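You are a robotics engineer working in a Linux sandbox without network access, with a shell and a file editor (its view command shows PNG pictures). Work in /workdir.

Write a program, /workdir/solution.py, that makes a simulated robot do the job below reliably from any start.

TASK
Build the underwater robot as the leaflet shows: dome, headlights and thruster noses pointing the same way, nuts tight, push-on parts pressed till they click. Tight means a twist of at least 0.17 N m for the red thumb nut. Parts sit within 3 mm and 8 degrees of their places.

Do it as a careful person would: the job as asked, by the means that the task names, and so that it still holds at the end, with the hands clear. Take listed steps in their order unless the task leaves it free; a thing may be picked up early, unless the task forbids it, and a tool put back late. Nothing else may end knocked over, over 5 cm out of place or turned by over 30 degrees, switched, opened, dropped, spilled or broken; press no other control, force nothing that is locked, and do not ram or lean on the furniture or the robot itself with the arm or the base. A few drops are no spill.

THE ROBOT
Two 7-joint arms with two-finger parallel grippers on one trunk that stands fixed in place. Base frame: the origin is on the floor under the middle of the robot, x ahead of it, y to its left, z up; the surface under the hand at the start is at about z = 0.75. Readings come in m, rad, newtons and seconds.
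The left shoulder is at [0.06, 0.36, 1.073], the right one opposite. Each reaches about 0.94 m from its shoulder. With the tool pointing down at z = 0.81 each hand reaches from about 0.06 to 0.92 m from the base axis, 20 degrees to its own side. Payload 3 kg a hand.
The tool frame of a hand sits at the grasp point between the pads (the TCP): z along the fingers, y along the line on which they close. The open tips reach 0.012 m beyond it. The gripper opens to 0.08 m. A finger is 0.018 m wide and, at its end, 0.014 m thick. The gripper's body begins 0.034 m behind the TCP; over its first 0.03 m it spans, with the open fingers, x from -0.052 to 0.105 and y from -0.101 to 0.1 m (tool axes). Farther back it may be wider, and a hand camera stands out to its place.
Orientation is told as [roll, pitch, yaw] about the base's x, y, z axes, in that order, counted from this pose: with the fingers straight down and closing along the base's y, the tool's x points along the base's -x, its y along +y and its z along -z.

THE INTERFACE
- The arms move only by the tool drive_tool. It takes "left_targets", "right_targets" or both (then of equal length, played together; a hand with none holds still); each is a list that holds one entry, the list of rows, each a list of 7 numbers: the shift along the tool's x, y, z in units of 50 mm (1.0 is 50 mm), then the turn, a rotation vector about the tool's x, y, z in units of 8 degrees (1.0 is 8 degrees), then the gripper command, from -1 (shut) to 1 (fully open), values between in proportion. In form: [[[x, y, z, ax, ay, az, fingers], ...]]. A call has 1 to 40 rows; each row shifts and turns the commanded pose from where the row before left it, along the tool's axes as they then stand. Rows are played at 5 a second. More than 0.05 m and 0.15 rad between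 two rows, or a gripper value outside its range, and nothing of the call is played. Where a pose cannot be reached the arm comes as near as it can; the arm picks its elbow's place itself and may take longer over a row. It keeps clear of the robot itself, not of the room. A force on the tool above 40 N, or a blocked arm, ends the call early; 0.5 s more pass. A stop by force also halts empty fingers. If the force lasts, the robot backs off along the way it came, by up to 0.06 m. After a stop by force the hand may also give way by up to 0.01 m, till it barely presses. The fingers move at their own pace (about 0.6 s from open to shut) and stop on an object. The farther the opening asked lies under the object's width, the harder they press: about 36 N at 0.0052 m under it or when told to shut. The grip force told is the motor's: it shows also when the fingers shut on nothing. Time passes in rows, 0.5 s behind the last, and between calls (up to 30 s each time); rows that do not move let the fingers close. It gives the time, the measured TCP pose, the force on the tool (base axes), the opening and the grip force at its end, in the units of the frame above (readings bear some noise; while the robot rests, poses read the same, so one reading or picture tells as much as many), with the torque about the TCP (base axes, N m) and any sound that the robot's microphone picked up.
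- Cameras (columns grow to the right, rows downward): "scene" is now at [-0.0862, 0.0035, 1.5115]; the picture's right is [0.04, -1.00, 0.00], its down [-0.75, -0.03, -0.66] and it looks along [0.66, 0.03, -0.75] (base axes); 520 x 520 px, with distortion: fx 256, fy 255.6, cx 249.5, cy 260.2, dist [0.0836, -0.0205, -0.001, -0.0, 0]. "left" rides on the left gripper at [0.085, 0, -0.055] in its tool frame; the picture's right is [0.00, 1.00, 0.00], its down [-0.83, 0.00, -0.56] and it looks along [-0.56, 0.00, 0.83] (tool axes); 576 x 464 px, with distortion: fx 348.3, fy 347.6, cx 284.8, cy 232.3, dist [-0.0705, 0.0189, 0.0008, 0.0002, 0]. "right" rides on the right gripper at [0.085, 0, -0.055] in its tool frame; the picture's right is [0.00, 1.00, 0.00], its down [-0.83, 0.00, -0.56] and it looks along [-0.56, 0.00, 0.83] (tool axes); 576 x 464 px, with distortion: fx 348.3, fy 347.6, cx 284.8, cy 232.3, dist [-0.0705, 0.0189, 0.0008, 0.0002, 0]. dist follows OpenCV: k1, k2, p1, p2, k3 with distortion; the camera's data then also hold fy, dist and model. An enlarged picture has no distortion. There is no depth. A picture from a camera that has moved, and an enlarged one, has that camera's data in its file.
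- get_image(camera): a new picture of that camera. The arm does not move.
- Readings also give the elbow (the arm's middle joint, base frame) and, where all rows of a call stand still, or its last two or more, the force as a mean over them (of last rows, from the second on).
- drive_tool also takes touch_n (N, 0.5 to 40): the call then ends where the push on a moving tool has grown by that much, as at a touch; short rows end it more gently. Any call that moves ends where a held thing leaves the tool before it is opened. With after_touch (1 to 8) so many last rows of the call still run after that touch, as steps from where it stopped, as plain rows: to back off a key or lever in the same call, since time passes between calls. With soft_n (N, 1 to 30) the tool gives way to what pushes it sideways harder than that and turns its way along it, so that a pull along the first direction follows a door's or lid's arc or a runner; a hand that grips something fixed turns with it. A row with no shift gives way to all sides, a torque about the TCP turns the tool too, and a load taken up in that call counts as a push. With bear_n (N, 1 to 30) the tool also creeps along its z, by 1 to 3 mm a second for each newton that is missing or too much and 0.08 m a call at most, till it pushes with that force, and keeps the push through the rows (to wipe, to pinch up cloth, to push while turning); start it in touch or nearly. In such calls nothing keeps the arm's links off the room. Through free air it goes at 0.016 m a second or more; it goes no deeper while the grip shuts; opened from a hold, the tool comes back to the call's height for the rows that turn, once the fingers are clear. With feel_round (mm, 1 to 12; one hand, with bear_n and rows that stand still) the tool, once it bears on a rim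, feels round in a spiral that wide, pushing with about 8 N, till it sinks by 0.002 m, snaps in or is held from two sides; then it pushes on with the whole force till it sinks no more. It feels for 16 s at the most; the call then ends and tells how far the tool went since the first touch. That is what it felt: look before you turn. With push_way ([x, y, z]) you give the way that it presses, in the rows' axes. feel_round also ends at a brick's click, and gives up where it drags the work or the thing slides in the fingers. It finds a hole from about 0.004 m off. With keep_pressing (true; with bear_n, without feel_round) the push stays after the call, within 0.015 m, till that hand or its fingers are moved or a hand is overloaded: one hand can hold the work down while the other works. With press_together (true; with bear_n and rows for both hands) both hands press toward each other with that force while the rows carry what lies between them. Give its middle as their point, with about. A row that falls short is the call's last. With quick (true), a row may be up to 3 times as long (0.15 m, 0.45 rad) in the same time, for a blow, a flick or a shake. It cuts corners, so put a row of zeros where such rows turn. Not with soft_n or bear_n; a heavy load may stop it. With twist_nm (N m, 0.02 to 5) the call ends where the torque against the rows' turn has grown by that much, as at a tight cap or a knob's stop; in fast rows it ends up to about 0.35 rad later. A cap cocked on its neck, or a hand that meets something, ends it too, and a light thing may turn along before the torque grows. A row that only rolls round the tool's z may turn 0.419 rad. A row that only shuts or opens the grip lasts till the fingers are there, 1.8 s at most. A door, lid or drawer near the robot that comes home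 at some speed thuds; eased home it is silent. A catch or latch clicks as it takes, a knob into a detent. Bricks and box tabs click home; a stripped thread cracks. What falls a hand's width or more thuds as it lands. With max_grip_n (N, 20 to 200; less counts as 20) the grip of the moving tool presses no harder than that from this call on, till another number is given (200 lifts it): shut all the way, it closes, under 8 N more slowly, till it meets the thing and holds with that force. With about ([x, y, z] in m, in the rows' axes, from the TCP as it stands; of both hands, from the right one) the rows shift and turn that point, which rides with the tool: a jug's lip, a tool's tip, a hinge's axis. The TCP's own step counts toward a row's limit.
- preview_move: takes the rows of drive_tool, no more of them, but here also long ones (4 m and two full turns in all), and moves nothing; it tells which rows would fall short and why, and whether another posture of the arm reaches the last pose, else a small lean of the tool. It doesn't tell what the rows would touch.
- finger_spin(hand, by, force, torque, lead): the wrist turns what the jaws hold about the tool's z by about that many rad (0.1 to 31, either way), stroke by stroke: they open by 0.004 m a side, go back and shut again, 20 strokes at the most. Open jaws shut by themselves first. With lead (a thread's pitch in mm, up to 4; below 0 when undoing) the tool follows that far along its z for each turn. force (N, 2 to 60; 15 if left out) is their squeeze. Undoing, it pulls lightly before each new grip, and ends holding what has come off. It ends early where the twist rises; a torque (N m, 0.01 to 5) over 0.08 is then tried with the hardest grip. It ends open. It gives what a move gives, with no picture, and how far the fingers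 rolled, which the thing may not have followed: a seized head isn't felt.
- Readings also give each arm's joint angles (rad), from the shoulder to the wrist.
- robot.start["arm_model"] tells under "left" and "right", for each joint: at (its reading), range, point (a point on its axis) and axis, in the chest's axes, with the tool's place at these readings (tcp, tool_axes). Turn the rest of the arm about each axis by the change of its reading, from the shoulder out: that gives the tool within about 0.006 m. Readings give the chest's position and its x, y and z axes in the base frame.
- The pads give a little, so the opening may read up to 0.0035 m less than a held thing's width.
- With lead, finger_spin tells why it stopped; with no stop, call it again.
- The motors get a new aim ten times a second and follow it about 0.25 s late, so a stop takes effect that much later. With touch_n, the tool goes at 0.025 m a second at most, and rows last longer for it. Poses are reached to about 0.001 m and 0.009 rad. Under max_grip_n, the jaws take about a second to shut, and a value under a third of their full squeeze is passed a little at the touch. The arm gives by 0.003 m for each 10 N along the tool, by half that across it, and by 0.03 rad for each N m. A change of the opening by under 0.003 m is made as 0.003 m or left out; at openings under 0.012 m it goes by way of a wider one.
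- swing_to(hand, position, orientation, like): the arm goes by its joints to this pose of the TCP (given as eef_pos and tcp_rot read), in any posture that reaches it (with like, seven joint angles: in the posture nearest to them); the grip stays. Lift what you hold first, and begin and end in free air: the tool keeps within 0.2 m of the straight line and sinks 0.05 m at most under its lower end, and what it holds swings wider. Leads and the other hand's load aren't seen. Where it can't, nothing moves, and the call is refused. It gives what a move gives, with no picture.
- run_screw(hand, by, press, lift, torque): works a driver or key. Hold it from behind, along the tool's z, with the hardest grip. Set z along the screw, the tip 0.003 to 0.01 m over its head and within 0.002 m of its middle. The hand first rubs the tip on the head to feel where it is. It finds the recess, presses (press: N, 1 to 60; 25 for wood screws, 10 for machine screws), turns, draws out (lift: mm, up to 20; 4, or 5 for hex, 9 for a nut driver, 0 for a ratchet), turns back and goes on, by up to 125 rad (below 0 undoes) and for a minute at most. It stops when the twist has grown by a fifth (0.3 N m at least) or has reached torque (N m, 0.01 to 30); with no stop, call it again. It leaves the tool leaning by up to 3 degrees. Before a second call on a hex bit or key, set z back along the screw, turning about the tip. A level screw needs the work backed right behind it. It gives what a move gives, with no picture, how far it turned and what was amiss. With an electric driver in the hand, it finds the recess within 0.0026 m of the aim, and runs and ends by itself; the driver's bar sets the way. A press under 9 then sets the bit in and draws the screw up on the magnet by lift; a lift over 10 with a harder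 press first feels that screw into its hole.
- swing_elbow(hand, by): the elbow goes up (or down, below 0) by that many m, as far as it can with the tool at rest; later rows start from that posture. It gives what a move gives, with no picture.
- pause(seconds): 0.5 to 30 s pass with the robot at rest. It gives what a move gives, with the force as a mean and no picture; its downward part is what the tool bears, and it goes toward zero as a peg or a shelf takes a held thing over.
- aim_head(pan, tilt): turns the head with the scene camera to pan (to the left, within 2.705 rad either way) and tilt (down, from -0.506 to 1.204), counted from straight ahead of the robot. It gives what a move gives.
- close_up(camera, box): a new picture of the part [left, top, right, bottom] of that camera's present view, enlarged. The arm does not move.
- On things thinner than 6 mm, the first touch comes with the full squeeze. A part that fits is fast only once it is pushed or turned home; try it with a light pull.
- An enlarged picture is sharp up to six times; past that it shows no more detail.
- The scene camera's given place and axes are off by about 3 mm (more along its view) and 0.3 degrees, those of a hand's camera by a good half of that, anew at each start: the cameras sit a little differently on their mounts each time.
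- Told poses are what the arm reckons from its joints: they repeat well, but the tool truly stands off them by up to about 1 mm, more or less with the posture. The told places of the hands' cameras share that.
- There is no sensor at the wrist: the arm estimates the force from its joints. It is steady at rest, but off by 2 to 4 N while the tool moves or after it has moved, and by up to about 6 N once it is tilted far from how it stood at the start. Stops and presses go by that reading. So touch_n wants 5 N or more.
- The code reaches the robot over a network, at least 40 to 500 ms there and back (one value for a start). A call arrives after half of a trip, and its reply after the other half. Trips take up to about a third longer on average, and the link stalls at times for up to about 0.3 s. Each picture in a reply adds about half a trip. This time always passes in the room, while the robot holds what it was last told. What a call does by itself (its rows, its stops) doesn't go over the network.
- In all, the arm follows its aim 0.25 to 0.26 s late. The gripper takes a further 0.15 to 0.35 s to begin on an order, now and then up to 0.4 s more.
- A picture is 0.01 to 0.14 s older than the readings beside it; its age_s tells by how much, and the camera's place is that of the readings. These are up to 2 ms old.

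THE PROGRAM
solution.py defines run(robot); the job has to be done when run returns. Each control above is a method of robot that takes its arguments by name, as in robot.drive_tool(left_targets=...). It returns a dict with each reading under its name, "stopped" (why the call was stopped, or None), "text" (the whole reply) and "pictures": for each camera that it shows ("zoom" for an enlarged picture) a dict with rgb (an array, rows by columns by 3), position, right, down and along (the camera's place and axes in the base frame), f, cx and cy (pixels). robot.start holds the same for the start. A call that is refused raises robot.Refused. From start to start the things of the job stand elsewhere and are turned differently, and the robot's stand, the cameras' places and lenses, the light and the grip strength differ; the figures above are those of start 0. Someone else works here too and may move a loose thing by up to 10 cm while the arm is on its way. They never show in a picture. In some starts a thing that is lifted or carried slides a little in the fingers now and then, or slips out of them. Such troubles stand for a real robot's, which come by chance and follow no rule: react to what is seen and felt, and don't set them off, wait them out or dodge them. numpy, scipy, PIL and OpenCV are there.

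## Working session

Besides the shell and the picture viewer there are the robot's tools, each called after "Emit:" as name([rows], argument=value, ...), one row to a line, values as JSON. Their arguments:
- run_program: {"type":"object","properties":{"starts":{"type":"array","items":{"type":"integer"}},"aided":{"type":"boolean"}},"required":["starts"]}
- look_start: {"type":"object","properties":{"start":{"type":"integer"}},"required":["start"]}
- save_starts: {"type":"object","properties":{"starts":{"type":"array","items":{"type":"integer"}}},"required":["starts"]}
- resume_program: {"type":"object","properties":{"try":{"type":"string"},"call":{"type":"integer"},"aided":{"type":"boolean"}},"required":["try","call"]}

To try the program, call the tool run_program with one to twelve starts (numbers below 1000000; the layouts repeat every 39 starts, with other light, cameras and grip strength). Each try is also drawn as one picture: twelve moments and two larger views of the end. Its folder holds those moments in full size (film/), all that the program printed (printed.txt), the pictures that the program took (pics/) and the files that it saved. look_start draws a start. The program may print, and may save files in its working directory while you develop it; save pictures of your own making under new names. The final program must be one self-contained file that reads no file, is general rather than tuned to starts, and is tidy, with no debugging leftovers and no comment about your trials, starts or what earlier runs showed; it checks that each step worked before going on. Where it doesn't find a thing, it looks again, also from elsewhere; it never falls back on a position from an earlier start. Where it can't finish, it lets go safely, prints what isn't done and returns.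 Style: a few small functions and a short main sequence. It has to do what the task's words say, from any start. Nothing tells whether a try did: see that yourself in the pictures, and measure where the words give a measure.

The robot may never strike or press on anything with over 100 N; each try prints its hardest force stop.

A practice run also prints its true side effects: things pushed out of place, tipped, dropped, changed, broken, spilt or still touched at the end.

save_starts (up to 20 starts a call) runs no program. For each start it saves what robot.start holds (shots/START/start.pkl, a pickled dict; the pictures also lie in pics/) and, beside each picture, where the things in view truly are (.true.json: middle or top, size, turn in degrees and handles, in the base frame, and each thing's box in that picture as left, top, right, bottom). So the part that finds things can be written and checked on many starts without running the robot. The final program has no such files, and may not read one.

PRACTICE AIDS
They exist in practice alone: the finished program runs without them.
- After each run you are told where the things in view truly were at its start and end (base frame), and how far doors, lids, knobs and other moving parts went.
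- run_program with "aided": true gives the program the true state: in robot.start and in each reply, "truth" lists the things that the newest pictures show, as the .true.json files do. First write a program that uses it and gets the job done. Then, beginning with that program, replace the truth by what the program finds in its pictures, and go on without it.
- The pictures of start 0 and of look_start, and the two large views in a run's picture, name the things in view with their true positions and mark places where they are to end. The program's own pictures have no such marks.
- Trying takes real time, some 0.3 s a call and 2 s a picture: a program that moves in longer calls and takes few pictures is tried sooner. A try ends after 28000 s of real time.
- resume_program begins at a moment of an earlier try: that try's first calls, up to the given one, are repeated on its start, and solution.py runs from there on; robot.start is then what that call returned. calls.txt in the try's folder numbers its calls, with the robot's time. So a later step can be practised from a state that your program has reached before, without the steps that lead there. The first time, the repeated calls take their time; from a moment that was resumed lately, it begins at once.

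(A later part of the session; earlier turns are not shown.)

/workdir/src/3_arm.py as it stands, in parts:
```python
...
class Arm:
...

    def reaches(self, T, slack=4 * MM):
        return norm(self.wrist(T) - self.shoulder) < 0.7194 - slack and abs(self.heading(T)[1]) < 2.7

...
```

```bash
cd /workdir; cat src/5_bench.py src/6_steps.py
```

```text
# ---------------------------------------------------------------- knowing the bench

class Bench:
    """The two arms and what is known of the table and the parts."""

    def __init__(self, robot):
        self.arms = [Arm(robot, "right"), Arm(robot, "left")]
        self.things, self.last_seen, self.outline, self.kept_free = [], {}, None, []
        self.failures, self.dice = 0, np.random.default_rng(0)

    def the(self, kind):
        return next(thing for thing in self.things if thing.kind is kind)

    def others(self, *things):
        return [thing for thing in self.things if thing not in things]

    def loose(self, kind=None):
        return [t for t in self.things if t.base is None and (t.kind is kind or kind is None and t.kind is not FRAME)]

    def missing(self):
        return [kind for kind in KINDS for _ in range(kind.count - sum(thing.kind is kind for thing in self.things))]

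    def held(self, arm):
        return next((thing for thing in self.things if thing.base is arm), None)

    def forget(self, thing):
        self.last_seen[thing.kind.name] = thing.middle
        self.things.remove(thing)

    def stretch(self, points, arms=None):
        """How far the nearer arm has to reach out to each point."""
        return np.min([norm(points[..., :2] - arm.shoulder[:2], axis=-1) for arm in arms or self.arms], 0)


def park(bench, arm):
    if apart(arm.T, arm.home) > 0.02:
        fly(bench, arm, arm.home)
        arm.unwind()


def travel(bench, arm, goal):
    """Takes the hand to the goal, with the other arm out of the way."""
    park(bench, bench.arms[arm is bench.arms[0]])
    fly(bench, arm, goal)


def fly(bench, arm, goal):
    """Goes up, across and down to the goal, clear of everything."""
    held = bench.held(arm)
    points = cloud_of(bench.others(held))
    load = apply(held.seat, held.model.cloud[::5]) if held else np.zeros((1, 3))
    height = TABLE
    for T in [arm.T] + arm.line(arm.T, goal):
        top = points[norm(points[:, :2] - T[:2, 3], axis=1) < 0.14, 2].max(initial=TABLE)
        lowest = min(hand_corners(T, OPEN)[:, 2].min(), apply(T, load)[:, 2].min(), arm.wrist(T)[2] - 0.1)
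        height = max(height, top + 0.015 + T[2, 3] - lowest)
    way = [raised(T, max(0, height - T[2, 3])) for T in (arm.aim, goal)]
    if not arm.move(way[0], way[0], way[1], way[1], goal, pace=0.5 if held else 1):
        raise Trouble(f"the {arm.side} arm was stopped on its way: {arm.stopped}")


def overview(bench, x=0.74, shift=0.0):
    views = []
    for arm, ys in zip(bench.arms, [(-0.02, -0.24), (0.17, 0.38)]):
        for y in ys:
            arm.opening = OPEN
            travel(bench, arm, looking_down(x, y + shift, 0.42, np.pi))
            views.append(arm.look())
    return views


def find_parts(bench, views):
    for kind in bench.missing():
        thing = detect(views, kind, bench.things)
        bench.things += [thing] if thing else []


def survey(bench):
    """Looks over the table, from other places if need be, till every part is known."""
    for x, shift in [(0.74, 0), (0.66, 0.08), (0.8, -0.08)]:
        if bench.missing():
            views = overview(bench, x, shift)
            bench.outline = table_outline(views) if bench.outline is None else bench.outline
            find_parts(bench, views)
    if bench.missing():
        raise Trouble("not found: " + ", ".join(kind.name for kind in bench.missing()))


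def check_loose(bench, view, wanted=None):
    """Measures the wanted part and the loose ones that the view shows well; forgets those that are gone."""
    for thing in bench.loose() + [wanted] * (wanted in bench.loose(FRAME)):
        others = bench.others(thing)
        clear = unit(view.eye - thing.middle)[2] > 0.6 and view.shows(thing.cloud[::7], others).mean() > 0.85
        if thing is wanted or clear and not thing.fallen:
            score, T = measure(view, thing.kind, thing.T, others, least=0.2)
            if score > 0.45:
                thing.T = T
            elif score < 0.15 or thing is wanted:
                bench.forget(thing)
    if wanted and bench.missing():
        raise Trouble(f"a {bench.missing()[0].name} is not where it was")


def calibrate(bench, arm):
    """Finds how the camera sits on the hand, from looking at the frame with the wrist turned three ways."""
    frame, views = bench.the(FRAME), []
    x, y, _ = arm.shoulder + unit(frame.middle - arm.shoulder) * min(0.74, norm(frame.middle - arm.shoulder) - 0.1)
    for heading in (1.7, 0.3, -1.1):
        travel(bench, arm, flat(x, y, TABLE + 0.19, -arm.sign * heading) @ DOWN)
        views.append(arm.look())
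        check_loose(bench, views[-1], frame)
    arm.mount, frame.T = fit_mount(views, frame, bench.others(frame))
    return True


# ---------------------------------------------------------------- taking and putting

FIRM = np.array([0.3 * MM, 0.7 * MM, 0.2 * MM, 1e-6, 1e-6, 0.02])
SLID = np.array([4 * MM, 0.7 * MM, 4 * MM, 1e-6, 0.15, 0.02])


def take(bench, thing, move):
    """Looks at the thing from close by and grips it."""
    arm, grasp = move.arm, move.grasp
    planned = thing.T @ grasp.T
    arm.opening = min(grasp.width + 8 * MM, OPEN)
    travel(bench, arm, backed(planned, HOVER))
    check_loose(bench, arm.look(), thing)
    T = thing.T @ grasp.T
    if apart(T, planned) > 8 * MM or norm(turn_of(inv(T) @ planned)) > 0.15:
        raise Trouble(f"the {thing.kind.name} stands otherwise than it seemed")
    if not (arm.move(backed(T, HOVER - 5 * MM), backed(T, 35 * MM)) and arm.move(T, touch_n=8)):
        raise Trouble(f"the fingers met something beside the {thing.kind.name}")
    arm.grip(0)
    thing.attach(arm)
    if not -4 * MM < arm.gap - grasp.width < 2 * MM:
        let_go(arm, thing)
        bench.forget(thing)
        raise Trouble(f"the {thing.kind.name} was not between the fingers")


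def let_go(arm, thing, base=None):
    thing.attach(base)
    arm.grip(arm.gap + 5 * MM)
    arm.move(backed(arm.aim, 20 * MM), pace=0.2)
    arm.move(backed(arm.aim, HOVER - 20 * MM))


def measure_held(bench, arm, thing, view):
    """Measures how the thing sits in the fingers; it is taken to have slid only where that shows clearly."""
    if arm.gap < 5 * MM:
        raise Trouble(f"the {thing.kind.name} has slipped out")
    (firm, share), (slid, better) = [fit_edges([view], thing.model, thing.T, bench.others(thing), doubt, arm.T)
                                     for doubt in (FIRM, SLID)]
    thing.T = slid if better > share + 0.06 else firm


def put_down(bench, thing, move):
    """Sets the held thing on the table.  One that was not upright has to be found anew."""
    arm = move.arm
    travel(bench, arm, raised(move.target, 15 * MM) @ inv(thing.seat))
    measure_held(bench, arm, thing, arm.look())
    arm.move(raised(move.target, -1.0 * MM) @ inv(thing.seat), pace=0.05, touch_n=7)
    if apart(thing.T, move.target) > 7 * MM:
        raise Trouble(f"the {thing.kind.name} did not get down to the table")
    thing.T = move.target
    let_go(arm, thing)
    if thing.fallen:
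        return bench.forget(thing)
    check_loose(bench, arm.look(), thing)


def move_aside(bench, thing, avoid=(), onward=(), waiting=()):
    """Carries the thing to a free place, or else first a part that hinders that."""
    move = move_to_free_place(bench, thing, ways_to_take(bench, thing, bench.others(thing)), avoid, onward)
    if not move:
        return move_aside(bench, *hindrance(bench, thing, waiting), waiting=[thing, *waiting])
    take(bench, thing, move)
    put_down(bench, thing, move)


def empty_hands(bench):
    """After a failed try, sets down what a hand still holds, or notes that it has dropped."""
    for arm in bench.arms:
        thing = bench.held(arm)
        if thing and arm.gap < 5 * MM:
            bench.forget(thing)
        elif thing:
            move = move_to_free_place(bench, thing, [Move(0, arm, Grasp(inv(thing.seat), arm.gap, 0), None)])
            if not (move and arm.move(raised(arm.aim, 15 * MM), pace=0.1, touch_n=10)):
                arm.move(raised(arm.aim, -0.15), touch_n=6)
                let_go(arm, thing)
                return bench.forget(thing)
            put_down(bench, thing, move)


# ---------------------------------------------------------------- the frame

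def in_the_way(bench, site):
    """The loose parts that stand on the frame's way to the site, or too close to it to be taken."""
    way = frame_way(bench, site)
    return [thing for thing in bench.loose() if gap_to_frame(thing.cloud[::5], [site]).min() < 0.035
            or gap_to_frame(thing.cloud[::5], way).min() < 0.008]


def within_reach(bench, site, limit=0.79):
    """Whether both hands, fingers down, reach every seat of the frame at this site."""
    seats = apply(site, np.c_[rect(0.16, 0.09), np.zeros(4)])
    return all(bench.stretch(seats, [arm]).max() < limit for arm in bench.arms)


def choose_site(bench, suits):
    """A pose on the table that suits the frame, with the fewest parts to move first."""
    sites = [flat(x, y, TABLE, yaw) for x, y, yaw
             in product(np.arange(0.55, 0.7, 0.01), np.arange(-0.14, 0.25, 0.02), (-1.75, -1.57, -1.4))]
    corners = np.c_[rect(0.22, 0.136), np.zeros(4)]
    sites = [site for site in sites if all(cv2.pointPolygonTest(bench.outline, c[:2], True) > 0.005 for c in apply(site, corners))]
    sites.sort(key=lambda site: len(in_the_way(bench, site)) + 2 * apart(site, bench.the(FRAME).T) + abs(yaw_of(site) + 1.57))
    for site in filter(suits, sites):
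        return site
    raise Trouble("there is no place for the frame from which everything is within reach")


def bring_frame(bench, site):
    frame = bench.the(FRAME)
    others = bench.others(frame)
    move = best_move(ways_to_take(bench, frame, others, upright=True), [site], cloud_of(others))
    if not move:
        raise Trouble("there is no way to move the frame")
    take(bench, frame, move)
    arm, goal = move.arm, site @ inv(frame.seat)
    arm.move(raised(arm.T, 5 * MM), raised(goal, 5 * MM), goal, pace=0.15)
    let_go(arm, frame)
    frame.T = flat(*frame.T[:2, 3], TABLE, yaw_of(frame.T))
    check_loose(bench, arm.look(), frame)


def prepare(bench):
    """Does the next thing that is needed to have the frame within reach; tells whether it is.

    A part so far out that the frame would then bar the way to it is fetched first.
    """
    def barred(thing, site):
        return bench.stretch(thing.middle) > 0.8 and not ways_to_take(bench, thing, [Thing(FRAME, site)])

    here = bench.the(FRAME).T
    site = here if within_reach(bench, here, 0.795) else choose_site(bench, lambda site: within_reach(bench, site))
    far = next((thing for thing in bench.loose() if barred(thing, site)), None)
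    if far and barred(far, here):
        site, far = choose_site(bench, lambda site: not barred(far, site)), None
    bench.kept_free = frame_way(bench, site)
    hindering = [far] if far else in_the_way(bench, site) if site is not here else []
    if hindering:
        move_aside(bench, min(hindering, key=lambda thing: thing.T[0, 3]))
    elif site is not here:
        bring_frame(bench, site)
    return site is here and not far


# ---------------------------------------------------------------- fitting

def refit_frame(bench, view):
    """Measures the frame again, by its deck once that is on."""
    frame = bench.the(FRAME)
    base = bench.the(DECK) if bench.the(DECK).base is frame else frame
    doubt = np.array([3 * MM, 3 * MM, 1 * MM, 1e-6, 1e-6, 0.03])
    T, share = fit_edges([view], base.model, base.T, bench.others(base), doubt)
    frame.T = T @ inv(base.T) @ frame.T


def insert(bench, arm, thing, base, T, depth):
    """Lines the held thing up over its seat, which is at T on the base, and lowers it till it touches."""
    def goal(height):
        return raised(base.T @ T, height) @ inv(thing.seat)

    travel(bench, arm, goal(depth + 10 * MM))
    for _ in range(3):
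        view = arm.look()
        refit_frame(bench, view)
        measure_held(bench, arm, thing, view)
        if apart(goal(depth + 10 * MM), arm.T) < 2 * MM:
            break
        arm.move(goal(depth + 10 * MM))
    arm.snapped = False
    arm.move(goal(depth + 3 * MM), pace=0.1)
    arm.settle()
    arm.move(goal(-2.5 * MM), pace=0.035, touch_n=8)
    NOTE('insert', thing.kind.name, 'off', (inv(base.T @ T) @ thing.T)[:3, 3] / MM)
    if arm.gap < 5 * MM or apart(thing.T, base.T @ T) > depth + 6 * MM:
        raise Trouble(f"the {thing.kind.name} did not get to its seat")


def is_down(thing, place):
    return thing.T[2, 3] - place[2, 3] < 2.5 * MM


def lay_in(arm, thing, place):
    if not is_down(thing, place):
        arm.press(10, feel_round=3)
        NOTE('felt', (thing.T - place)[:3, 3] / MM)
    if not is_down(thing, place):
        raise Trouble(f"the {thing.kind.name} does not go into its seat")


def press_home(arm, thing, place):
    for force in (20, 25, 30):
        arm.press(force, **({} if force == 20 or is_down(thing, place) else {"feel_round": 3}))
        NOTE('pressed', force, (thing.T - place)[:3, 3] / MM, arm.snapped)
        if arm.snapped:
            return
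    raise Trouble(f"the {thing.kind.name} does not click in")


def screw_tight(arm, thing, place):
    """Spins the nut down its stud, setting the hand true again after each run of strokes."""
    grasp, height = grasps_of(NUT), thing.T[2, 3] - place[2, 3]
    thing.attach(None)
    for _ in range(6):
        reply = arm.call("finger_spin", hand=arm.side, by=31, torque=NUT_TORQUE, lead=PITCH / MM)
        height = max(0, height - abs(reply["fingers rolled"]) / (2 * np.pi) * PITCH)
        NOTE('spun', height / MM, arm.T[2, 3] / MM)
        if "twist" in (arm.stopped or "") and height < 2.5 * MM:
            return
        arm.move(flat(*place[:2, 3], place[2, 3] + height + 17.5 * MM, yaw_of(arm.T @ DOWN)) @ DOWN, pace=0.1)
    raise Trouble("a thumb nut does not get tight")


def sits_right(bench, thing, view):
    refit_frame(bench, view)
    found, share = fit_edges([view], thing.model, thing.T, bench.others(thing), np.array([2 * MM] * 3 + [0.03] * 3))
    NOTE('verify', thing.kind.name, (inv(thing.T) @ found)[:3, 3] / MM, np.degrees(turn_of(inv(thing.T) @ found)), share)
    return share > 0.5 and apart(found, thing.T) < 3 * MM and norm(turn_of(inv(found) @ thing.T)) < 0.1


def install(bench, seat):
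    """Does the next thing that is needed to fill the seat; tells whether it is filled."""
    base, moves, upright = bench.the(seat.base), [], seat.fasten is not lay_in
    for thing in bench.loose(seat.kind):
        ways = ways_to_take(bench, thing, bench.others(thing), upright)
        moves.append((best_move(ways, turned(base.T @ seat.T, seat.kind.sides), cloud_of(bench.others(thing))), thing))
    move, thing = min(moves, key=lambda m: m[0].cost if m[0] else 1000 + bench.stretch(m[1].middle))
    if not move:
        fitted = Thing(seat.kind, seat.T, base)
        move_aside(bench, thing, onward=ways_to_take(bench, fitted, bench.others(thing), upright, spare=4 * MM))
        return False
    T = inv(base.T) @ move.target
    take(bench, thing, move)
    insert(bench, move.arm, thing, base, T, seat.depth)
    seat.fasten(move.arm, thing, base.T @ T)
    let_go(move.arm, thing, base)
    thing.seat = T
    if not sits_right(bench, thing, move.arm.look()) and seat.fasten is lay_in:
        bench.forget(thing)
        raise Trouble(f"the {thing.kind.name} does not sit right")
    return True


# ---------------------------------------------------------------- the job

Seat = namedtuple("Seat", "kind base T depth fasten")
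NUT_TORQUE, PITCH = 0.25, 1 * MM


def seats(kind, base, xs, ys, z, depth, fasten):
    """Seats in mm on the base part, with how deep a part goes into them and how it is made fast."""
    return [Seat(kind, base, flat(x * MM, y * MM, z * MM), depth * MM, fasten) for x, y in product(xs, ys)]


LEAFLET = [*seats(WEIGHT, FRAME, [22], [45, -45], 14, 9, lay_in),
           *seats(BATTERY, FRAME, [-81], [0], 14, 9, press_home),
           *seats(HEADLIGHT, FRAME, [76], [45, -45], 14, 9, press_home),
           *seats(THRUSTER, FRAME, [-76], [45, -45], 14, 9, press_home),
           *seats(HULL, FRAME, [12.05], [0], 14, 9, lay_in),
           *seats(DECK, FRAME, [0], [0], 76, 13, lay_in),
           *seats(NUT, DECK, [-28], [50, -50], 4, 9, screw_tight),
           *seats(PROPELLER, DECK, [22], [45, -45], 6, 8, press_home),
           *seats(BEACON, DECK, [-80], [0], 4, 11, press_home),
           *seats(GUARD, DECK, [22], [45, -45], 4, 6, press_home),
           *seats(FLOAT, DECK, [80, -80], [44, -44], 4, 11, press_home)]


def achieve(bench, step, *arguments):
    """Repeats a step till it tells that it is done, seeing to lost and fallen parts on the way."""
    bench.failures = 0
    for _ in range(30):
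        try:
            empty_hands(bench)
            survey(bench)
            fallen = [thing for thing in bench.loose() if thing.fallen]
            if fallen:
                move_aside(bench, max(fallen, key=lambda thing: thing.middle[2]))
            elif step(bench, *arguments):
                return
        except Trouble as trouble:
            NOTE('TROUBLE', trouble)
            bench.failures += 1
            if bench.failures > 8:
                raise
    raise Trouble("too many tries")


def stand_clear(bench):
    """Lowers what a hand still holds till it rests, lets go of it and takes both arms back."""
    for arm in sorted(bench.arms, key=lambda arm: -apart(arm.T, arm.home)):
        try:
            if bench.held(arm):
                arm.move(raised(arm.aim, -0.15 * (arm.gap > 5 * MM)), touch_n=6)
                let_go(arm, bench.held(arm))
            park(bench, arm)
        except Trouble as trouble:
            print(f"The {arm.side} arm is not parked: {trouble}")


def run(robot):
    bench, open_seats = Bench(robot), list(LEAFLET)
    try:
        for arm in bench.arms[::-1]:
            achieve(bench, calibrate, arm)
        achieve(bench, prepare)
        while open_seats:
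            achieve(bench, install, open_seats[0])
            open_seats.pop(0)
    except Trouble as trouble:
        print(f"Giving up: {trouble}. Not fitted:", ", ".join(seat.kind.name for seat in open_seats))
    finally:
        stand_clear(bench)
```

```bash
cd /workdir; cat dev/wrap.py dev/build.py dev/dry.py dev/lg.sh dev/st.py dev/off.py; ls runs | tail -30
```

```text
# ================================================================ DEV WRAPPER
import pickle as _pk, base64 as _b64, time as _time, traceback as _tb, json as _json
_log = open('log.txt', 'w'); _N = [0, 0.0]; _truth = {}
def _fmt(a):
    if isinstance(a, (float, np.floating)): return f'{a:.2f}'
    if isinstance(a, np.ndarray): return '[' + ' '.join(f'{v:.2f}' for v in a.ravel()) + ']'
    return str(a)
def NOTE(*a):
    _log.write(f'#{_N[0]} {_N[1]:.0f}s ' + ' '.join(map(_fmt, a)) + '\n'); _log.flush()
_call = Arm.call
_KEYS = ('clock', 'left_', 'right_', 'chest', 'head pan')
def _call2(self, control, **kw):
    _N[0] += 1
    r = _call(self, control, **kw); _N[1] = r['clock']
    extra = ' | '.join(l for l in r['text'].split('\n') if l and not l.startswith(_KEYS + ('stopped',)) and 'joints allow' not in l)
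    o = {k: (len(v[0]) if k.endswith('targets') else v) for k, v in kw.items()}
    NOTE('   .', control, o, self.T[:3, 3] / MM, np.degrees(np.array(r[self.side + '_tcp_rot'])), 'gap', self.gap / MM, 'F', np.array(r[self.side + '_contact_force']), 'q', np.array(r[self.side + '_joint angles']), 'STOP ' + str(self.stopped).split(';')[0][11:] if self.stopped else '', extra if control != 'get_image' else '')
    if 'truth' in r and r['truth']: _truth['now'] = r['truth']
    return r
Arm.call = _call2
def _state(bench):
    idx = lambda b: None if b is None else (b.side if isinstance(b, Arm) else bench.things.index(b))
    d = {k: v for k, v in vars(bench).items() if k not in ('arms', 'things')}
    d['things'] = [(KINDS.index(t.kind), t.seat, idx(t.base)) for t in bench.things]
    d['arms'] = [(a.mount, a.opening, a.shoulder, a.paint) for a in bench.arms]
    return d
def _restore(bench, d):
    for k, v in d.items():
        if k not in ('arms', 'things'): setattr(bench, k, v)
    bench.things = [Thing(KINDS[k], T) for k, T, _ in d['things']]
    for t, (_, _, b) in zip(bench.things, d['things']):
        t.base = None if b is None else next(a for a in bench.arms if a.side == b) if isinstance(b, str) else bench.things[b]
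    for a, v in zip(bench.arms, d['arms']): a.mount, a.opening, a.shoulder, a.paint = v
_states = {}; _B = [None]; _looks = {}
def _save(tag):
    _states[_N[0]] = (tag, _state(_B[0])); _pk.dump(_states, open('states.pkl', 'wb'))
_look = Arm.look
def _look2(self):
    v = _look(self); _N[0] += 1; NOTE('   look', self.side); _save('look ' + self.side); return v
Arm.look = _look2
def _traced(name, show=None):
    f = globals()[name]
    def g(*a, **k):
        d = [x.kind.name + ('@' + _fmt(x.T[:3, 3] / MM) + _fmt(np.degrees(yaw_of(x.T))) + (f' lean {np.degrees(lean_of(x.T)):.0f}' if x.fallen else '') if isinstance(x, Thing) else _fmt(x.T[:2, 3] / MM)) if isinstance(x, (Thing, Seat)) else
             f'{x.arm.side} cost {x.cost:.1f} tilt {np.degrees(lean_of(x.grasp.T @ DOWN)):.0f} w {x.grasp.width / MM:.0f} to {_fmt(x.target[:3, 3] / MM)} lean {np.degrees(lean_of(x.target)):.0f}' if isinstance(x, Move) else '' for x in a]
        if name in ('install', 'prepare'): _save(name)
        NOTE('>', name, *[x for x in d if x]); return f(*a, **k)
    globals()[name] = g
for _n in TRACED: _traced(_n)
_fit = fit_edges
def fit_edges(view, model, T, others=(), doubt=STANDING, *a, **k):
    R = _fit(view, model, T, others, doubt, *a, **k)
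    if doubt[2] > 1e-5:
        D = inv(T) @ R[0]
        NOTE('   fit', next(kk.name for kk in KINDS if kk.model is model), 'moved', D[:3, 3] / MM, np.degrees(turn_of(D)), 'share', R[1])
    return R
_measure = measure; _chk = check_loose
def check_loose(bench, view, wanted=None):
    global measure
    def m(view, kind, T, others, *a, **k):
        s, R = _measure(view, kind, T, others, *a, **k)
        if s < 0.6 or apart(T, R) > 3 * MM or wanted and kind is wanted.kind: NOTE('   seen', kind.name, R[:3, 3] / MM, 'moved', (R - T)[:3, 3] / MM, np.degrees(wrap(yaw_of(R) - yaw_of(T))), 'score', s)
        return s, R
    measure = m
    try: return _chk(bench, view, wanted)
    finally: measure = _measure
_Bench = Bench.__init__
def _init(self, robot):
    _Bench(self, robot); _B[0] = self
    if RESUME: _restore(self, _pk.loads(_b64.b64decode(RESUME[1]))); _N[0] = RESUME[0]
Bench.__init__ = _init
_run = run
def run(robot):
    t0 = _time.process_time()
    if RESUME and 'arm_model' not in robot.start:
        robot.start['arm_model'] = {s: {'point': [[0.06, y, 0]]} for s, y in (('left', .36), ('right', -.36))}
    try: (EXPERIMENT if 'EXPERIMENT' in globals() else _run)(robot)
    except Exception: NOTE(_tb.format_exc()); print(_tb.format_exc()[-150:])
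    _save('end'); NOTE('cpu', _time.process_time() - t0)
"""build.py [final] [try call] [exp=file] [skip=n]"""
import sys,glob,pickle,base64,re
a=sys.argv[1:]
src=''.join(open(f).read() for f in sorted(glob.glob('/workdir/src/*.py')))
if a==['final']:
    src=''.join(l for l in src.splitlines(True) if not l.strip().startswith('NOTE('))
    open('/workdir/solution.py','w').write(src); sys.exit()
opt=dict(x.split('=') for x in a if '=' in x); a=[x for x in a if '=' not in x]
res='None'
if a:
    st=pickle.load(open(f'/workdir/runs/{a[0]}/states.pkl','rb')); n=int(a[1]); print(st[n][0])
    res=repr((n,base64.b64encode(pickle.dumps(st[n][1])).decode()))
tr=[n for n in 'take put_down move_aside bring_frame install prepare overview calibrate stand_up recover insert'.split() if f'def {n}(' in src]
src+=f'\nRESUME={res}\nTRACED={tr}\n'
if 'skip' in opt: src+=f'LEAFLET=LEAFLET[{opt["skip"]}:]\n'
src+=open('/workdir/dev/wrap.py').read()
if 'exp' in opt: src+=open(opt['exp']).read()
open('/workdir/solution.py','w').write(src)
"""dry run of the planner on true layouts: no robot, parts jump to their targets"""
exec(open('/workdir/dev/st.py').read())
import sys
LOG=[]
def take(bench,thing,move): LOG.append((thing.kind.name,move.arm.side[0],round(np.degrees(lean_of(thing.T@move.grasp.T@DOWN))),round(float(move.cost),1)))
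def put_down(bench,thing,move):
    if len(LOG)>3 and all(x[:2]==('aside',thing.kind.name) for x in LOG[-4:-1]): raise KeyError('loop')
    thing.T=move.target; LOG[-1]=('aside',)+LOG[-1]
def bring_frame(bench,site):
    f=bench.the(FRAME); o=bench.others(f); m=best_move(ways_to_take(bench,f,o,upright=True),[site],cloud_of(o))
    if not m: raise Trouble('frame')
    f.T=site; LOG.append(('FRAME',site[:2,3].round(2).tolist()))
def insert(*a): pass
def let_go(arm,thing,base=None): thing.attach(base)
def sits_right(*a): return True
def survey(b): pass
FakeArm.look=lambda s:None
_lay=lay_in
def nothing(*a): pass
def lay_in(*a): pass
LEAFLET=[s._replace(fasten=lay_in if s.fasten is _lay else nothing) for s in LEAFLET]
def NOTE(*a):
    if a[0]=='TROUBLE': LOG.append(str(a[1])); raise KeyError
def dry(b,verbose=False):
    LOG.clear(); t0=time.time()
    try:
        achieve(b,prepare)
        for s in LEAFLET: achieve(b,install,s)
        ok=True
    except (Trouble,KeyError) as e: ok=False
    print('OK' if ok else 'FAIL',f'{time.time()-t0:.0f}s','; '.join(x if isinstance(x,str) else ' '.join(map(str,x)) for x in LOG[:60] if verbose or isinstance(x,str) or x[0] in('aside','FRAME') or x[2]>0 or x[3]>6)); return ok

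def survey_bench(n):
    """bench from saved survey states (runs) or from truth"""
    b=bench_of('017_start1',16); b.things=[]
    L=json.load(open(f'/workdir/shots/{n}/pics/000_scene.true.json'))['things']
    names={'vehicle frame':FRAME,'vehicle deck':DECK,'red thumb nut':NUT}; names.update({k.name:k for k in KINDS})
    for t in L:
        k=names[t['name']]; T=flat(*t['centre'][:2],TABLE,np.radians(t['yaw']))@flat(-k.model.centre[0],-k.model.centre[1]); b.things.append(Thing(k,T))
    rng=np.random.default_rng(n)
    for k in b.missing():
        for _ in range(999):
            p=(rng.uniform(.58,.8),rng.uniform(.25,.52)) if k is FLOAT else (rng.uniform(.58,.72),rng.uniform(.03,.2)) if k is GUARD else (rng.uniform(.58,.8),rng.uniform(-.28,-.05))
            t=Thing(k,flat(*p,TABLE,rng.uniform(-2.2,-.9)))
            if KDTree(cloud_of(b.things)[:,:2]).query(t.cloud[:,:2])[0].min()>.025 and all(gap_to_frame(t.middle,[b.the(q).T])>.03 for q in (FRAME,DECK)): break
        b.things.append(t)
    return b
if __name__=='__main__' and len(sys.argv)>1:
    for n in map(int,sys.argv[1:]):
        b=survey_bench(n); print(n,end=' ')
        if not dry(b): plan_view(b,f'/tmp/p{n}.png')
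        sys.stdout.flush()
#!/bin/bash
# lg.sh try [from to] [all]
f=/workdir/runs/$1*/log.txt; a=${2:-0}; b=${3:-99999}
awk -F'[# ]' -v a=$a -v b=$b '(/^#/ && $2>=a && $2<=b) || (!/^#/ && b==99999)' $f | sed -E 's/^#([0-9]+) [0-9]+s +/\1 /; s/drive_tool//; s/_targets//; s/\.00\b//g' | { if [ -z "$4" ]; then grep -vE '^[0-9]+ (\. |look)'; else grep -v 'pause\|look'; fi; } | cut -c1-${W:-190}
exec(open('/workdir/dev/off.py').read())
class FakeArm(Arm):
    def __init__(s, side):
        s.side, s.sign = side, 1 if side=='left' else -1
        s.home = flat(0.43, 0.45 * s.sign, 1.08) @ DOWN; s.T=s.aim=s.home; s.gap=0.08
def bench_of(run, n=None):
    st=pickle.load(open(f'/workdir/runs/{run}/states.pkl','rb')); d=st[max(st) if n is None else n][1]
    b=Bench.__new__(Bench); b.arms=[FakeArm('right'),FakeArm('left')]
    b.last_seen,b.kept_free,b.failures,b.dice={},[],0,np.random.default_rng(0)
    for k,v in d.items():
        if k not in('arms','things'): setattr(b,k,v)
    b.things=[Thing(KINDS[k],T) for k,T,_ in d['things']]
    for t,(_,_,bb) in zip(b.things,d['things']):
        t.base=None if bb is None else next(a for a in b.arms if a.side==bb) if isinstance(bb,str) else b.things[bb]
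    for a,v in zip(b.arms,d['arms']): a.mount,a.opening,a.shoulder,a.paint=v
    return b
def plan_view(b,out,extra=()):
    im=np.full((560,1100,3),230,np.uint8); px=lambda P:np.c_[550-P[:,1]*1000,560-(P[:,0]-0.48)*1000].astype(int)
    if b.outline is not None: cv2.polylines(im,[px(b.outline[:,0]).astype(np.int32)],True,(0,0,0))
    cols={DARK:(40,40,40),GREY:(120,120,120),BLUE:(200,80,0),YELLOW:(0,200,220),GREEN:(0,150,0),RED:(0,0,220),ORANGE:(0,130,255)}
    for t in b.things:
        for q in px(t.cloud): cv2.circle(im,tuple(q.tolist()),0,cols[t.kind.colour])
    for site in b.kept_free[:1]: cv2.polylines(im,[px(apply(site,np.c_[rect(.22,.136),np.zeros(4)])).astype(np.int32)],True,(255,0,255))
    for a in b.arms:
        for r in (.8,.89): cv2.circle(im,tuple(px(a.shoulder[None])[0].tolist()),int(r*1000),(200,200,150))
    cv2.imwrite(out,im)
import sys,time,glob,json,pickle; sys.path.insert(0,'/workdir/dev')
from util import load
def NOTE(*a): pass
exec(''.join(open(f).read() for f in sorted(glob.glob('/workdir/src/*.py'))))
np.set_printoptions(precision=2,suppress=True,linewidth=160)
CAMT=np.eye(4); CAMT[:3,:3]=np.c_[[0,1,0],[-.828,0,-.5605],[-.5605,0,.828]]; CAMT[:3,3]=[.085,0,-.055]
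def mkview(f,mount=np.eye(4),paint=None,gap=80):
    p=load(f); v=View(p,mount,[],np.zeros(3)); v.blinds=[(fingers(gap),v.told@inv(CAMT))]
    v.paint=v.table_tint() if paint is None else paint; return v
def draw(im,v,model,T,others=(),col=(255,0,255),k=1):
    P=apply(T,model.points[model.outline(apply(inv(T),v.eye))]); P=P[v.shows(P,others)]
    for q in v.pixels(P): cv2.circle(im,tuple(((q+.5)*k-.5).round().astype(int).tolist()),0,col)
006_start0
007_start0
008_start1
008_start10
008_start12
008_start14
008_start15
008_start17
008_start19
008_start2
008_start3
008_start5
008_start7
008_start9
009_start2
010_start2
011_start2
012_start2
013_start2
014_start2
015_start2
016_start2
017_start0
017_start1
017_start2
017_start3
017_start4
017_start5
018_start1
019_start1
```

```bash
cd /workdir; sed -i 's/slack=4 \* MM/slack=1.5 * MM/' src/3_arm.py; python3 dev/build.py; (python3 dev/dry.py 0 4 14 18 > /tmp/d1.txt 2>&1 &) ; python3 dev/dry.py 15 17 19 5 > /tmp/d2.txt 2>&1; sleep 20; cat /tmp/d1.txt /tmp/d2.txt | cut -c1-220
```

```text
0 OK 69s aside thumb nut r 0 0.0; aside thumb nut r 0 0.0; aside propeller guard l 0 0.0; aside propeller guard l 0 0.2; aside ballast weight r 7 1.2; FRAME [0.62, 0.06]; aside thruster l 21 2.4; aside pressure hull r 26
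4 OK 59s aside propeller guard l 0 0.0; aside float l 0 0.5; aside propeller guard l 0 2.0; aside float l 0 0.8; FRAME [0.66, 0.16]; aside thruster r 0 0.1; aside pressure hull r 26 2.9; aside ballast weight r 35 7.7; as
14 OK 43s aside thruster l 0 0.3; aside propeller guard l 0 0.1; aside ballast weight l 0 1.1; aside propeller guard l 0 0.3; FRAME [0.62, 0.06]; aside pressure hull r 33 3.5; pressure hull r 32 6.0; aside thumb nut r 7 
15 OK 61s aside propeller guard r 0 0.1; aside thumb nut r 0 0.1; aside propeller r 0 0.8; aside thruster r 7 1.4; aside ballast weight r 7 1.5; FRAME [0.67, 0.0]; aside pressure hull r 33 3.8; pressure hull r 35 10.1; d
17 OK 35s aside propeller guard l 0 0.0; aside thruster l 0 0.3; aside thumb nut l 0 0.4; aside propeller guard l 0 0.6; aside propeller r 0 1.1; FRAME [0.64, 0.04]; aside battery pack r 7 1.6; aside pressure hull r 26 2
19 OK 33s aside propeller guard l 0 0.0; aside thumb nut r 0 0.0; aside propeller guard l 0 0.0; aside beacon r 0 0.0; aside thruster l 0 0.3; FRAME [0.64, 0.04]; aside pressure hull r 26 3.4; aside headlight r 35 3.8; p
5 OK 34s aside thruster r 0 0.3; aside propeller guard l 0 0.0; aside propeller guard r 0 0.1; aside thumb nut r 0 1.0; aside thruster r 0 0.2; FRAME [0.65, 0.02]; aside headlight r 0 0.5; aside pressure hull r 26 2.3; p
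```

Emit:
run_program(starts=[0,4,5,14,15,17])

```text
start 0: the program ran to its end; ended at 1895 s after 756 calls; force stops 1, the hardest at 40 N; side effects: none; picture: runs/020_start0/film.png
truly, at the start (base frame, m): vehicle frame middle [0.756, 0.061, 0.794], turned -90.0 degrees; pressure hull middle [0.854, -0.133, 0.779], turned -95.0 degrees; vehicle deck middle [0.926, 0.358, 0.767], turned -64.0 degrees; ballast weight middle [0.867, -0.03, 0.764], turned -120.0 degrees; ballast weight middle [0.652, -0.037, 0.764], turned -98.0 degrees; battery pack middle [0.912, -0.321, 0.768], turned -117.0 degrees; thruster middle [0.774, -0.109, 0.774], turned -98.0 degrees; headlight middle [0.777, -0.168, 0.769], turned -67.0 degrees; red thumb nut middle [0.577, -0.015, 0.757], turned -107.0 degrees; propeller middle [0.746, -0.229, 0.759], turned -83.0 degrees; propeller guard middle [0.606, 0.164, 0.764], turned -84.0 degrees; float middle [0.622, 0.254, 0.766], turned -58.0 degrees; float middle [0.724, 0.233, 0.766], turned -126.0 degrees; thruster middle [0.713, -0.12, 0.774], turned -62.0 degrees; headlight middle [0.6, -0.198, 0.769], turned -123.0 degrees; red thumb nut middle [0.584, -0.078, 0.757], turned -73.0 degrees
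truly, at the end (base frame, m): vehicle frame middle [0.619, 0.063, 0.794], turned -91.0 degrees; vehicle deck middle [0.621, 0.063, 0.843], turned -90.0 degrees; ballast weight middle [0.575, 0.041, 0.778], turned -45.0 degrees; headlight middle [0.573, -0.014, 0.783], turned -90.0 degrees; red thumb nut middle [0.57, 0.092, 0.838], turned 132.0 degrees; propeller middle [0.576, 0.039, 0.844], turned -91.0 degrees; propeller guard middle [0.666, 0.041, 0.845], turned -90.0 degrees; float middle [0.577, 0.143, 0.847], turned 0.0 degrees; float middle [0.665, 0.143, 0.847], turned 0.0 degrees; thruster middle [0.575, 0.136, 0.789], turned -91.0 degrees; headlight middle [0.663, -0.015, 0.783], turned -91.0 degrees; red thumb nut middle [0.67, 0.09, 0.838], turned -102.0 degrees; propeller middle [0.666, 0.039, 0.844], turned -89.0 degrees; propeller guard middle [0.576, 0.041, 0.845], turned 150.0 degrees; float middle [0.577, -0.017, 0.847], turned -180.0 degrees; float middle [0.665, -0.017, 0.847], turned -90.0 degrees

start 4: the program ran to its end; ended at 375 s after 134 calls; force stops 0; side effects: none; picture: runs/020_start4/film.png
truly, at the start (base frame, m): vehicle frame middle [0.778, 0.056, 0.794], turned -91.0 degrees; pressure hull middle [0.857, -0.168, 0.779], turned -94.0 degrees; vehicle deck middle [0.833, 0.362, 0.767], turned -90.0 degrees; ballast weight middle [0.878, -0.007, 0.764], turned -122.0 degrees; ballast weight middle [0.775, -0.094, 0.764], turned -71.0 degrees; battery pack middle [0.904, -0.292, 0.768], turned -79.0 degrees; thruster middle [0.594, -0.018, 0.774], turned -125.0 degrees; headlight middle [0.814, -0.279, 0.769], turned -80.0 degrees; red thumb nut middle [0.613, -0.089, 0.757], turned -115.0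 degrees; propeller middle [0.753, -0.223, 0.759], turned -109.0 degrees; propeller guard middle [0.668, 0.159, 0.764], turned -98.0 degrees; float middle [0.635, 0.234, 0.766], turned -110.0 degrees; float middle [0.712, 0.244, 0.766], turned -103.0 degrees; thruster middle [0.777, -0.169, 0.774], turned -80.0 degrees; headlight middle [0.759, -0.285, 0.769], turned -113.0 degrees; red thumb nut middle [0.704, -0.179, 0.757], turned -104.0 degrees
truly, at the end (base frame, m): vehicle frame middle [0.64, 0.041, 0.794], turned -90.0 degrees; pressure hull middle [0.857, -0.168, 0.779], turned -94.0 degrees; vehicle deck middle [0.833, 0.362, 0.767], turned -90.0 degrees; ballast weight middle [0.878, -0.007, 0.764], turned -122.0 degrees; ballast weight middle [0.686, 0.019, 0.778], turned 35.0 degrees; battery pack middle [0.904, -0.292, 0.768], turned -79.0 degrees; thruster middle [0.58, -0.301, 0.774], turned -155.0 degrees; headlight middle [0.814, -0.279, 0.769], turned -80.0 degrees; red thumb nut middle [0.579, -0.122, 0.757], turned -116.0 degrees; propeller middle [0.753, -0.223, 0.759], turned -109.0 degrees; propeller guard middle [0.715, 0.359, 0.764], turned -98.0 degrees; float middle [0.635, 0.234, 0.766], turned -110.0 degrees; float middle [0.712, 0.244, 0.766], turned -103.0 degrees; thruster middle [0.777, -0.169, 0.774], turned -80.0 degrees; headlight middle [0.759, -0.285, 0.769], turned -113.0 degrees; red thumb nut middle [0.704, -0.179, 0.757], turned -104.0 degrees
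Giving up: there is no way to move the ballast weight. Not fitted: ballast weight, battery pack, headlight, headlight, thruster, thruster, pressure hull, deck, thumb nut, thumb nut, propeller, propeller, beacon, propeller guard, propeller guard, float, float, float, float

start 5: the program ran to its end; ended at 1892 s after 745 calls; force stops 0; side effects: none; picture: runs/020_start5/film.png
truly, at the start (base frame, m): vehicle frame middle [0.824, 0.088, 0.794], turned -95.0 degrees; pressure hull middle [0.874, -0.141, 0.779], turned -94.0 degrees; vehicle deck middle [0.909, 0.357, 0.767], turned -68.0 degrees; ballast weight middle [0.795, -0.088, 0.764], turned -65.0 degrees; ballast weight middle [0.771, -0.155, 0.764], turned -128.0 degrees; battery pack middle [0.854, -0.305, 0.768], turned -76.0 degrees; thruster middle [0.593, -0.071, 0.774], turned -124.0 degrees; headlight middle [0.803, -0.278, 0.769], turned -102.0 degrees; red thumb nut middle [0.702, 0.026, 0.757], turned -122.0 degrees; propeller middle [0.593, -0.184, 0.759], turned -103.0 degrees; propeller guard middle [0.629, 0.147, 0.764], turned -97.0 degrees; float middle [0.656, 0.235, 0.766], turned -90.0 degrees; float middle [0.682, 0.321, 0.766], turned -115.0 degrees; thruster middle [0.716, -0.084, 0.774], turned -68.0 degrees; headlight middle [0.798, -0.329, 0.769], turned -108.0 degrees; red thumb nut middle [0.749, -0.212, 0.757], turned -129.0 degrees
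truly, at the end (base frame, m): vehicle frame middle [0.657, 0.016, 0.794], turned -87.0 degrees; pressure hull middle [0.659, -0.011, 0.792], turned -87.0 degrees; vehicle deck middle [0.657, 0.016, 0.843], turned -86.0 degrees; ballast weight middle [0.614, -0.009, 0.778], turned 13.0 degrees; thruster middle [0.608, 0.086, 0.789], turned -87.0 degrees; headlight middle [0.616, -0.064, 0.783], turned -87.0 degrees; red thumb nut middle [0.605, 0.041, 0.838], turned -69.0 degrees; propeller middle [0.704, -0.006, 0.844], turned -90.0 degrees; propeller guard middle [0.614, -0.009, 0.845], turned -26.0 degrees; float middle [0.706, -0.061, 0.847], turned -86.0 degrees; float middle [0.696, 0.099, 0.847], turned -86.0 degrees; headlight middle [0.706, -0.06, 0.783], turned -87.0 degrees; red thumb nut middle [0.705, 0.046, 0.838], turned -151.0 degrees; propeller middle [0.614, -0.011, 0.844], turned -90.0 degrees; propeller guard middle [0.704, -0.003, 0.845], turned -87.0 degrees; float middle [0.608, 0.093, 0.847], turned 4.0 degrees

start 14: the program ran to its end; ended at 1554 s after 623 calls; force stops 0; side effects: none; picture: runs/020_start14/film.png
truly, at the start (base frame, m): vehicle frame middle [0.803, 0.09, 0.794], turned -85.0 degrees; pressure hull middle [0.917, -0.12, 0.779], turned -89.0 degrees; vehicle deck middle [0.848, 0.346, 0.767], turned -78.0 degrees; ballast weight middle [0.668, -0.008, 0.764], turned -80.0 degrees; ballast weight middle [0.787, -0.073, 0.764], turned -105.0 degrees; battery pack middle [0.805, -0.289, 0.768], turned -75.0 degrees; thruster middle [0.591, -0.02, 0.774], turned -112.0 degrees; headlight middle [0.705, -0.225, 0.769], turned -118.0 degrees; red thumb nut middle [0.764, -0.156, 0.757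], turned -73.0 degrees; propeller middle [0.694, -0.166, 0.759], turned -74.0 degrees; propeller guard middle [0.674, 0.166, 0.764], turned -59.0 degrees; float middle [0.656, 0.251, 0.766], turned -85.0 degrees; float middle [0.577, 0.248, 0.766], turned -89.0 degrees; thruster middle [0.59, -0.152, 0.774], turned -61.0 degrees; headlight middle [0.781, -0.348, 0.769], turned -127.0 degrees; red thumb nut middle [0.695, -0.106, 0.757], turned -105.0 degrees
truly, at the end (base frame, m): vehicle frame middle [0.621, 0.061, 0.794], turned -90.0 degrees; pressure hull middle [0.917, -0.12, 0.779], turned -89.0 degrees; vehicle deck middle [0.848, 0.346, 0.767], turned -78.0 degrees; ballast weight middle [0.667, 0.04, 0.778], turned -34.0 degrees; ballast weight middle [0.577, 0.038, 0.778], turned -89.0 degrees; battery pack middle [0.621, 0.142, 0.782], turned -90.0 degrees; thruster middle [0.666, 0.133, 0.788], turned -90.0 degrees; headlight middle [0.577, -0.017, 0.783], turned -89.0 degrees; red thumb nut middle [0.764, -0.156, 0.757], turned -73.0 degrees; propeller middle [0.694, -0.166, 0.759], turned -74.0 degrees; propeller guard middle [0.699, 0.405, 0.764], turned -59.0 degrees; float middle [0.656, 0.251, 0.766], turned -85.0 degrees; float middle [0.577, 0.248, 0.766], turned -89.0 degrees; thruster middle [0.59, -0.152, 0.774], turned -61.0 degrees; headlight middle [0.667, -0.016, 0.783], turned -89.0 degrees; red thumb nut middle [0.695, -0.106, 0.757], turned -105.0 degrees
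Giving up: not found: thruster. Not fitted: thruster, thruster, pressure hull, deck, thumb nut, thumb nut, propeller, propeller, beacon, propeller guard, propeller guard, float, float, float, float

start 15: the program ran to its end; ended at 1725 s after 697 calls; force stops 0; side effects: none; picture: runs/020_start15/film.png
truly, at the start (base frame, m): vehicle frame middle [0.783, 0.063, 0.794], turned -85.0 degrees; pressure hull middle [0.866, -0.171, 0.779], turned -84.0 degrees; vehicle deck middle [0.867, 0.381, 0.767], turned -120.0 degrees; ballast weight middle [0.783, -0.083, 0.764], turned -80.0 degrees; ballast weight middle [0.801, -0.171, 0.764], turned -87.0 degrees; battery pack middle [0.833, -0.319, 0.768], turned -98.0 degrees; thruster middle [0.725, -0.094, 0.774], turned -106.0 degrees; headlight middle [0.731, -0.246, 0.769], turned -91.0 degrees; red thumb nut middle [0.588, 0.012, 0.757], turned -111.0 degrees; propeller middle [0.639, -0.226, 0.759], turned -102.0 degrees; propeller guard middle [0.663, 0.183, 0.764], turned -90.0 degrees; float middle [0.624, 0.252, 0.766], turned -76.0 degrees; float middle [0.696, 0.312, 0.766], turned -76.0 degrees; thruster middle [0.703, -0.169, 0.774], turned -84.0 degrees; headlight middle [0.788, -0.274, 0.769], turned -86.0 degrees; red thumb nut middle [0.614, -0.163, 0.757], turned -85.0 degrees
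truly, at the end (base frame, m): vehicle frame middle [0.673, -0.018, 0.794], turned -91.0 degrees; pressure hull middle [0.672, -0.045, 0.792], turned -91.0 degrees; vehicle deck middle [0.671, -0.019, 0.843], turned -91.0 degrees; ballast weight middle [0.627, -0.04, 0.778], turned -163.0 degrees; battery pack middle [0.674, 0.063, 0.782], turned -90.0 degrees; thruster middle [0.629, 0.055, 0.789], turned -92.0 degrees; headlight middle [0.717, -0.097, 0.783], turned -90.0 degrees; red thumb nut middle [0.723, 0.009, 0.84], turned 77.0 degrees; propeller middle [0.639, -0.226, 0.759], turned -102.0 degrees; propeller guard middle [0.663, 0.183, 0.764], turned -90.0 degrees; float middle [0.624, 0.252, 0.766], turned -76.0 degrees; float middle [0.696, 0.312, 0.766], turned -76.0 degrees; thruster middle [0.719, 0.053, 0.789], turned -92.0 degrees; headlight middle [0.627, -0.095, 0.783], turned -91.0 degrees; red thumb nut middle [0.614, -0.163, 0.757], turned -85.0 degrees; propeller middle [0.608, -0.278, 0.759], turned -104.0 degrees
Giving up: not found: thumb nut. Not fitted: thumb nut, thumb nut, propeller, propeller, beacon, propeller guard, propeller guard, float, float, float, float

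start 17: the program ran to its end; ended at 1403 s after 569 calls; force stops 0; side effects: none; picture: runs/020_start17/film.png
truly, at the start (base frame, m): vehicle frame middle [0.779, 0.079, 0.794], turned -77.0 degrees; pressure hull middle [0.871, -0.162, 0.779], turned -95.0 degrees; vehicle deck middle [0.817, 0.333, 0.767], turned -89.0 degrees; ballast weight middle [0.808, -0.096, 0.764], turned -95.0 degrees; ballast weight middle [0.788, -0.146, 0.764], turned -77.0 degrees; battery pack middle [0.86, -0.311, 0.768], turned -109.0 degrees; thruster middle [0.627, 0.0, 0.774], turned -72.0 degrees; headlight middle [0.715, -0.226, 0.769], turned -71.0 degrees; red thumb nut middle [0.643, -0.092, 0.757], turned -106.0 degrees; propeller middle [0.612, -0.215, 0.759], turned -109.0 degrees; propeller guard middle [0.646, 0.18, 0.764], turned -92.0 degrees; float middle [0.703, 0.252, 0.766], turned -96.0 degrees; float middle [0.627, 0.298, 0.766], turned -69.0 degrees; thruster middle [0.708, -0.155, 0.774], turned -91.0 degrees; headlight middle [0.663, -0.35, 0.769], turned -121.0 degrees; red thumb nut middle [0.576, -0.133, 0.757], turned -81.0 degrees
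truly, at the end (base frame, m): vehicle frame middle [0.619, 0.06, 0.794], turned -89.0 degrees; vehicle deck middle [0.62, 0.059, 0.843], turned -89.0 degrees; ballast weight middle [0.575, 0.038, 0.778], turned -35.0 degrees; headlight middle [0.575, -0.018, 0.783], turned -89.0 degrees; red thumb nut middle [0.569, 0.087, 0.838], turned -143.0 degrees; propeller middle [0.666, 0.035, 0.844], turned -88.0 degrees; propeller guard middle [0.666, 0.038, 0.845], turned -89.0 degrees; float middle [0.663, 0.14, 0.847], turned 1.0 degrees; float middle [0.575, 0.138, 0.847], turned -88.0 degrees; thruster middle [0.573, 0.132, 0.789], turned -90.0 degrees; headlight middle [0.665, -0.017, 0.783], turned -89.0 degrees; red thumb nut middle [0.669, 0.089, 0.838], turned -125.0 degrees; propeller middle [0.576, 0.034, 0.844], turned -90.0 degrees; propeller guard middle [0.576, 0.036, 0.845], turned -89.0 degrees; float middle [0.578, -0.022, 0.847], turned -89.0 degrees; float middle [0.666, -0.02, 0.847], turned -179.0 degrees
```

```bash
cd /workdir; for s in 0 4 5 14 15 17; do echo == $s; grep -E 'TROUBLE|Traceback|cpu|Error' runs/020_start$s/log.txt | cut -c1-200; done
```

```text
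== 0
#39 129s TROUBLE a thumb nut is not where it was
#130 324s TROUBLE the right arm was stopped on its way: stopped in row 4 (right hand): the held thing left the tool; the commanded pose is now the measured one
#149 374s TROUBLE a ballast weight is not where it was
#168 424s TROUBLE a ballast weight is not where it was
#233 580s TROUBLE the thruster stands otherwise than it seemed
#268 652s TROUBLE a ballast weight is not where it was
#287 701s TROUBLE a ballast weight is not where it was
#419 933s TROUBLE the thruster stands otherwise than it seemed
#756 1895s cpu 190.26
== 4
#39 132s TROUBLE the thruster stands otherwise than it seemed
#132 339s TROUBLE there is no way to move the ballast weight
#132 339s TROUBLE there is no way to move the ballast weight
#132 339s TROUBLE there is no way to move the ballast weight
#132 339s TROUBLE there is no way to move the ballast weight
#132 339s TROUBLE there is no way to move the ballast weight
#132 339s TROUBLE there is no way to move the ballast weight
#132 339s TROUBLE there is no way to move the ballast weight
#132 339s TROUBLE there is no way to move the ballast weight
#132 339s TROUBLE there is no way to move the ballast weight
#134 375s cpu 139.69
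== 5
#33 111s TROUBLE a ballast weight is not where it was
#63 205s TROUBLE the thruster stands otherwise than it seemed
#177 469s TROUBLE the ballast weight does not go into its seat
#204 528s TROUBLE the ballast weight does not go into its seat
#228 582s TROUBLE the ballast weight does not go into its seat
#256 653s TROUBLE the ballast weight does not go into its seat
#353 831s TROUBLE a beacon is not where it was
#745 1892s cpu 162.29
== 14
#39 128s TROUBLE the thruster stands otherwise than it seemed
#237 515s TROUBLE the left arm was stopped on its way: stopped in row 33 (left hand): the held thing left the tool; the commanded pose is now the measured one
#285 641s TROUBLE not found: thruster
#333 770s TROUBLE not found: thruster
#381 899s TROUBLE not found: thruster
#429 1028s TROUBLE not found: thruster
#477 1158s TROUBLE not found: thruster
#525 1287s TROUBLE not found: thruster
#573 1416s TROUBLE not found: thruster
#621 1545s TROUBLE not found: thruster
#623 1554s cpu 106.92
== 15
#73 193s TROUBLE the thruster stands otherwise than it seemed
#257 512s TROUBLE a pressure hull is not where it was
#354 830s TROUBLE a thumb nut does not get tight
#359 864s TROUBLE a thumb nut is not where it was
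#407 985s TROUBLE not found: thumb nut
#455 1106s TROUBLE not found: thumb nut
#503 1229s TROUBLE not found: thumb nut
#551 1351s TROUBLE not found: thumb nut
#599 1472s TROUBLE not found: thumb nut
#647 1594s TROUBLE not found: thumb nut
#695 1717s TROUBLE not found: thumb nut
#697 1725s cpu 161.17
== 17
#58 173s TROUBLE the thruster stands otherwise than it seemed
#569 1403s cpu 126.24
```

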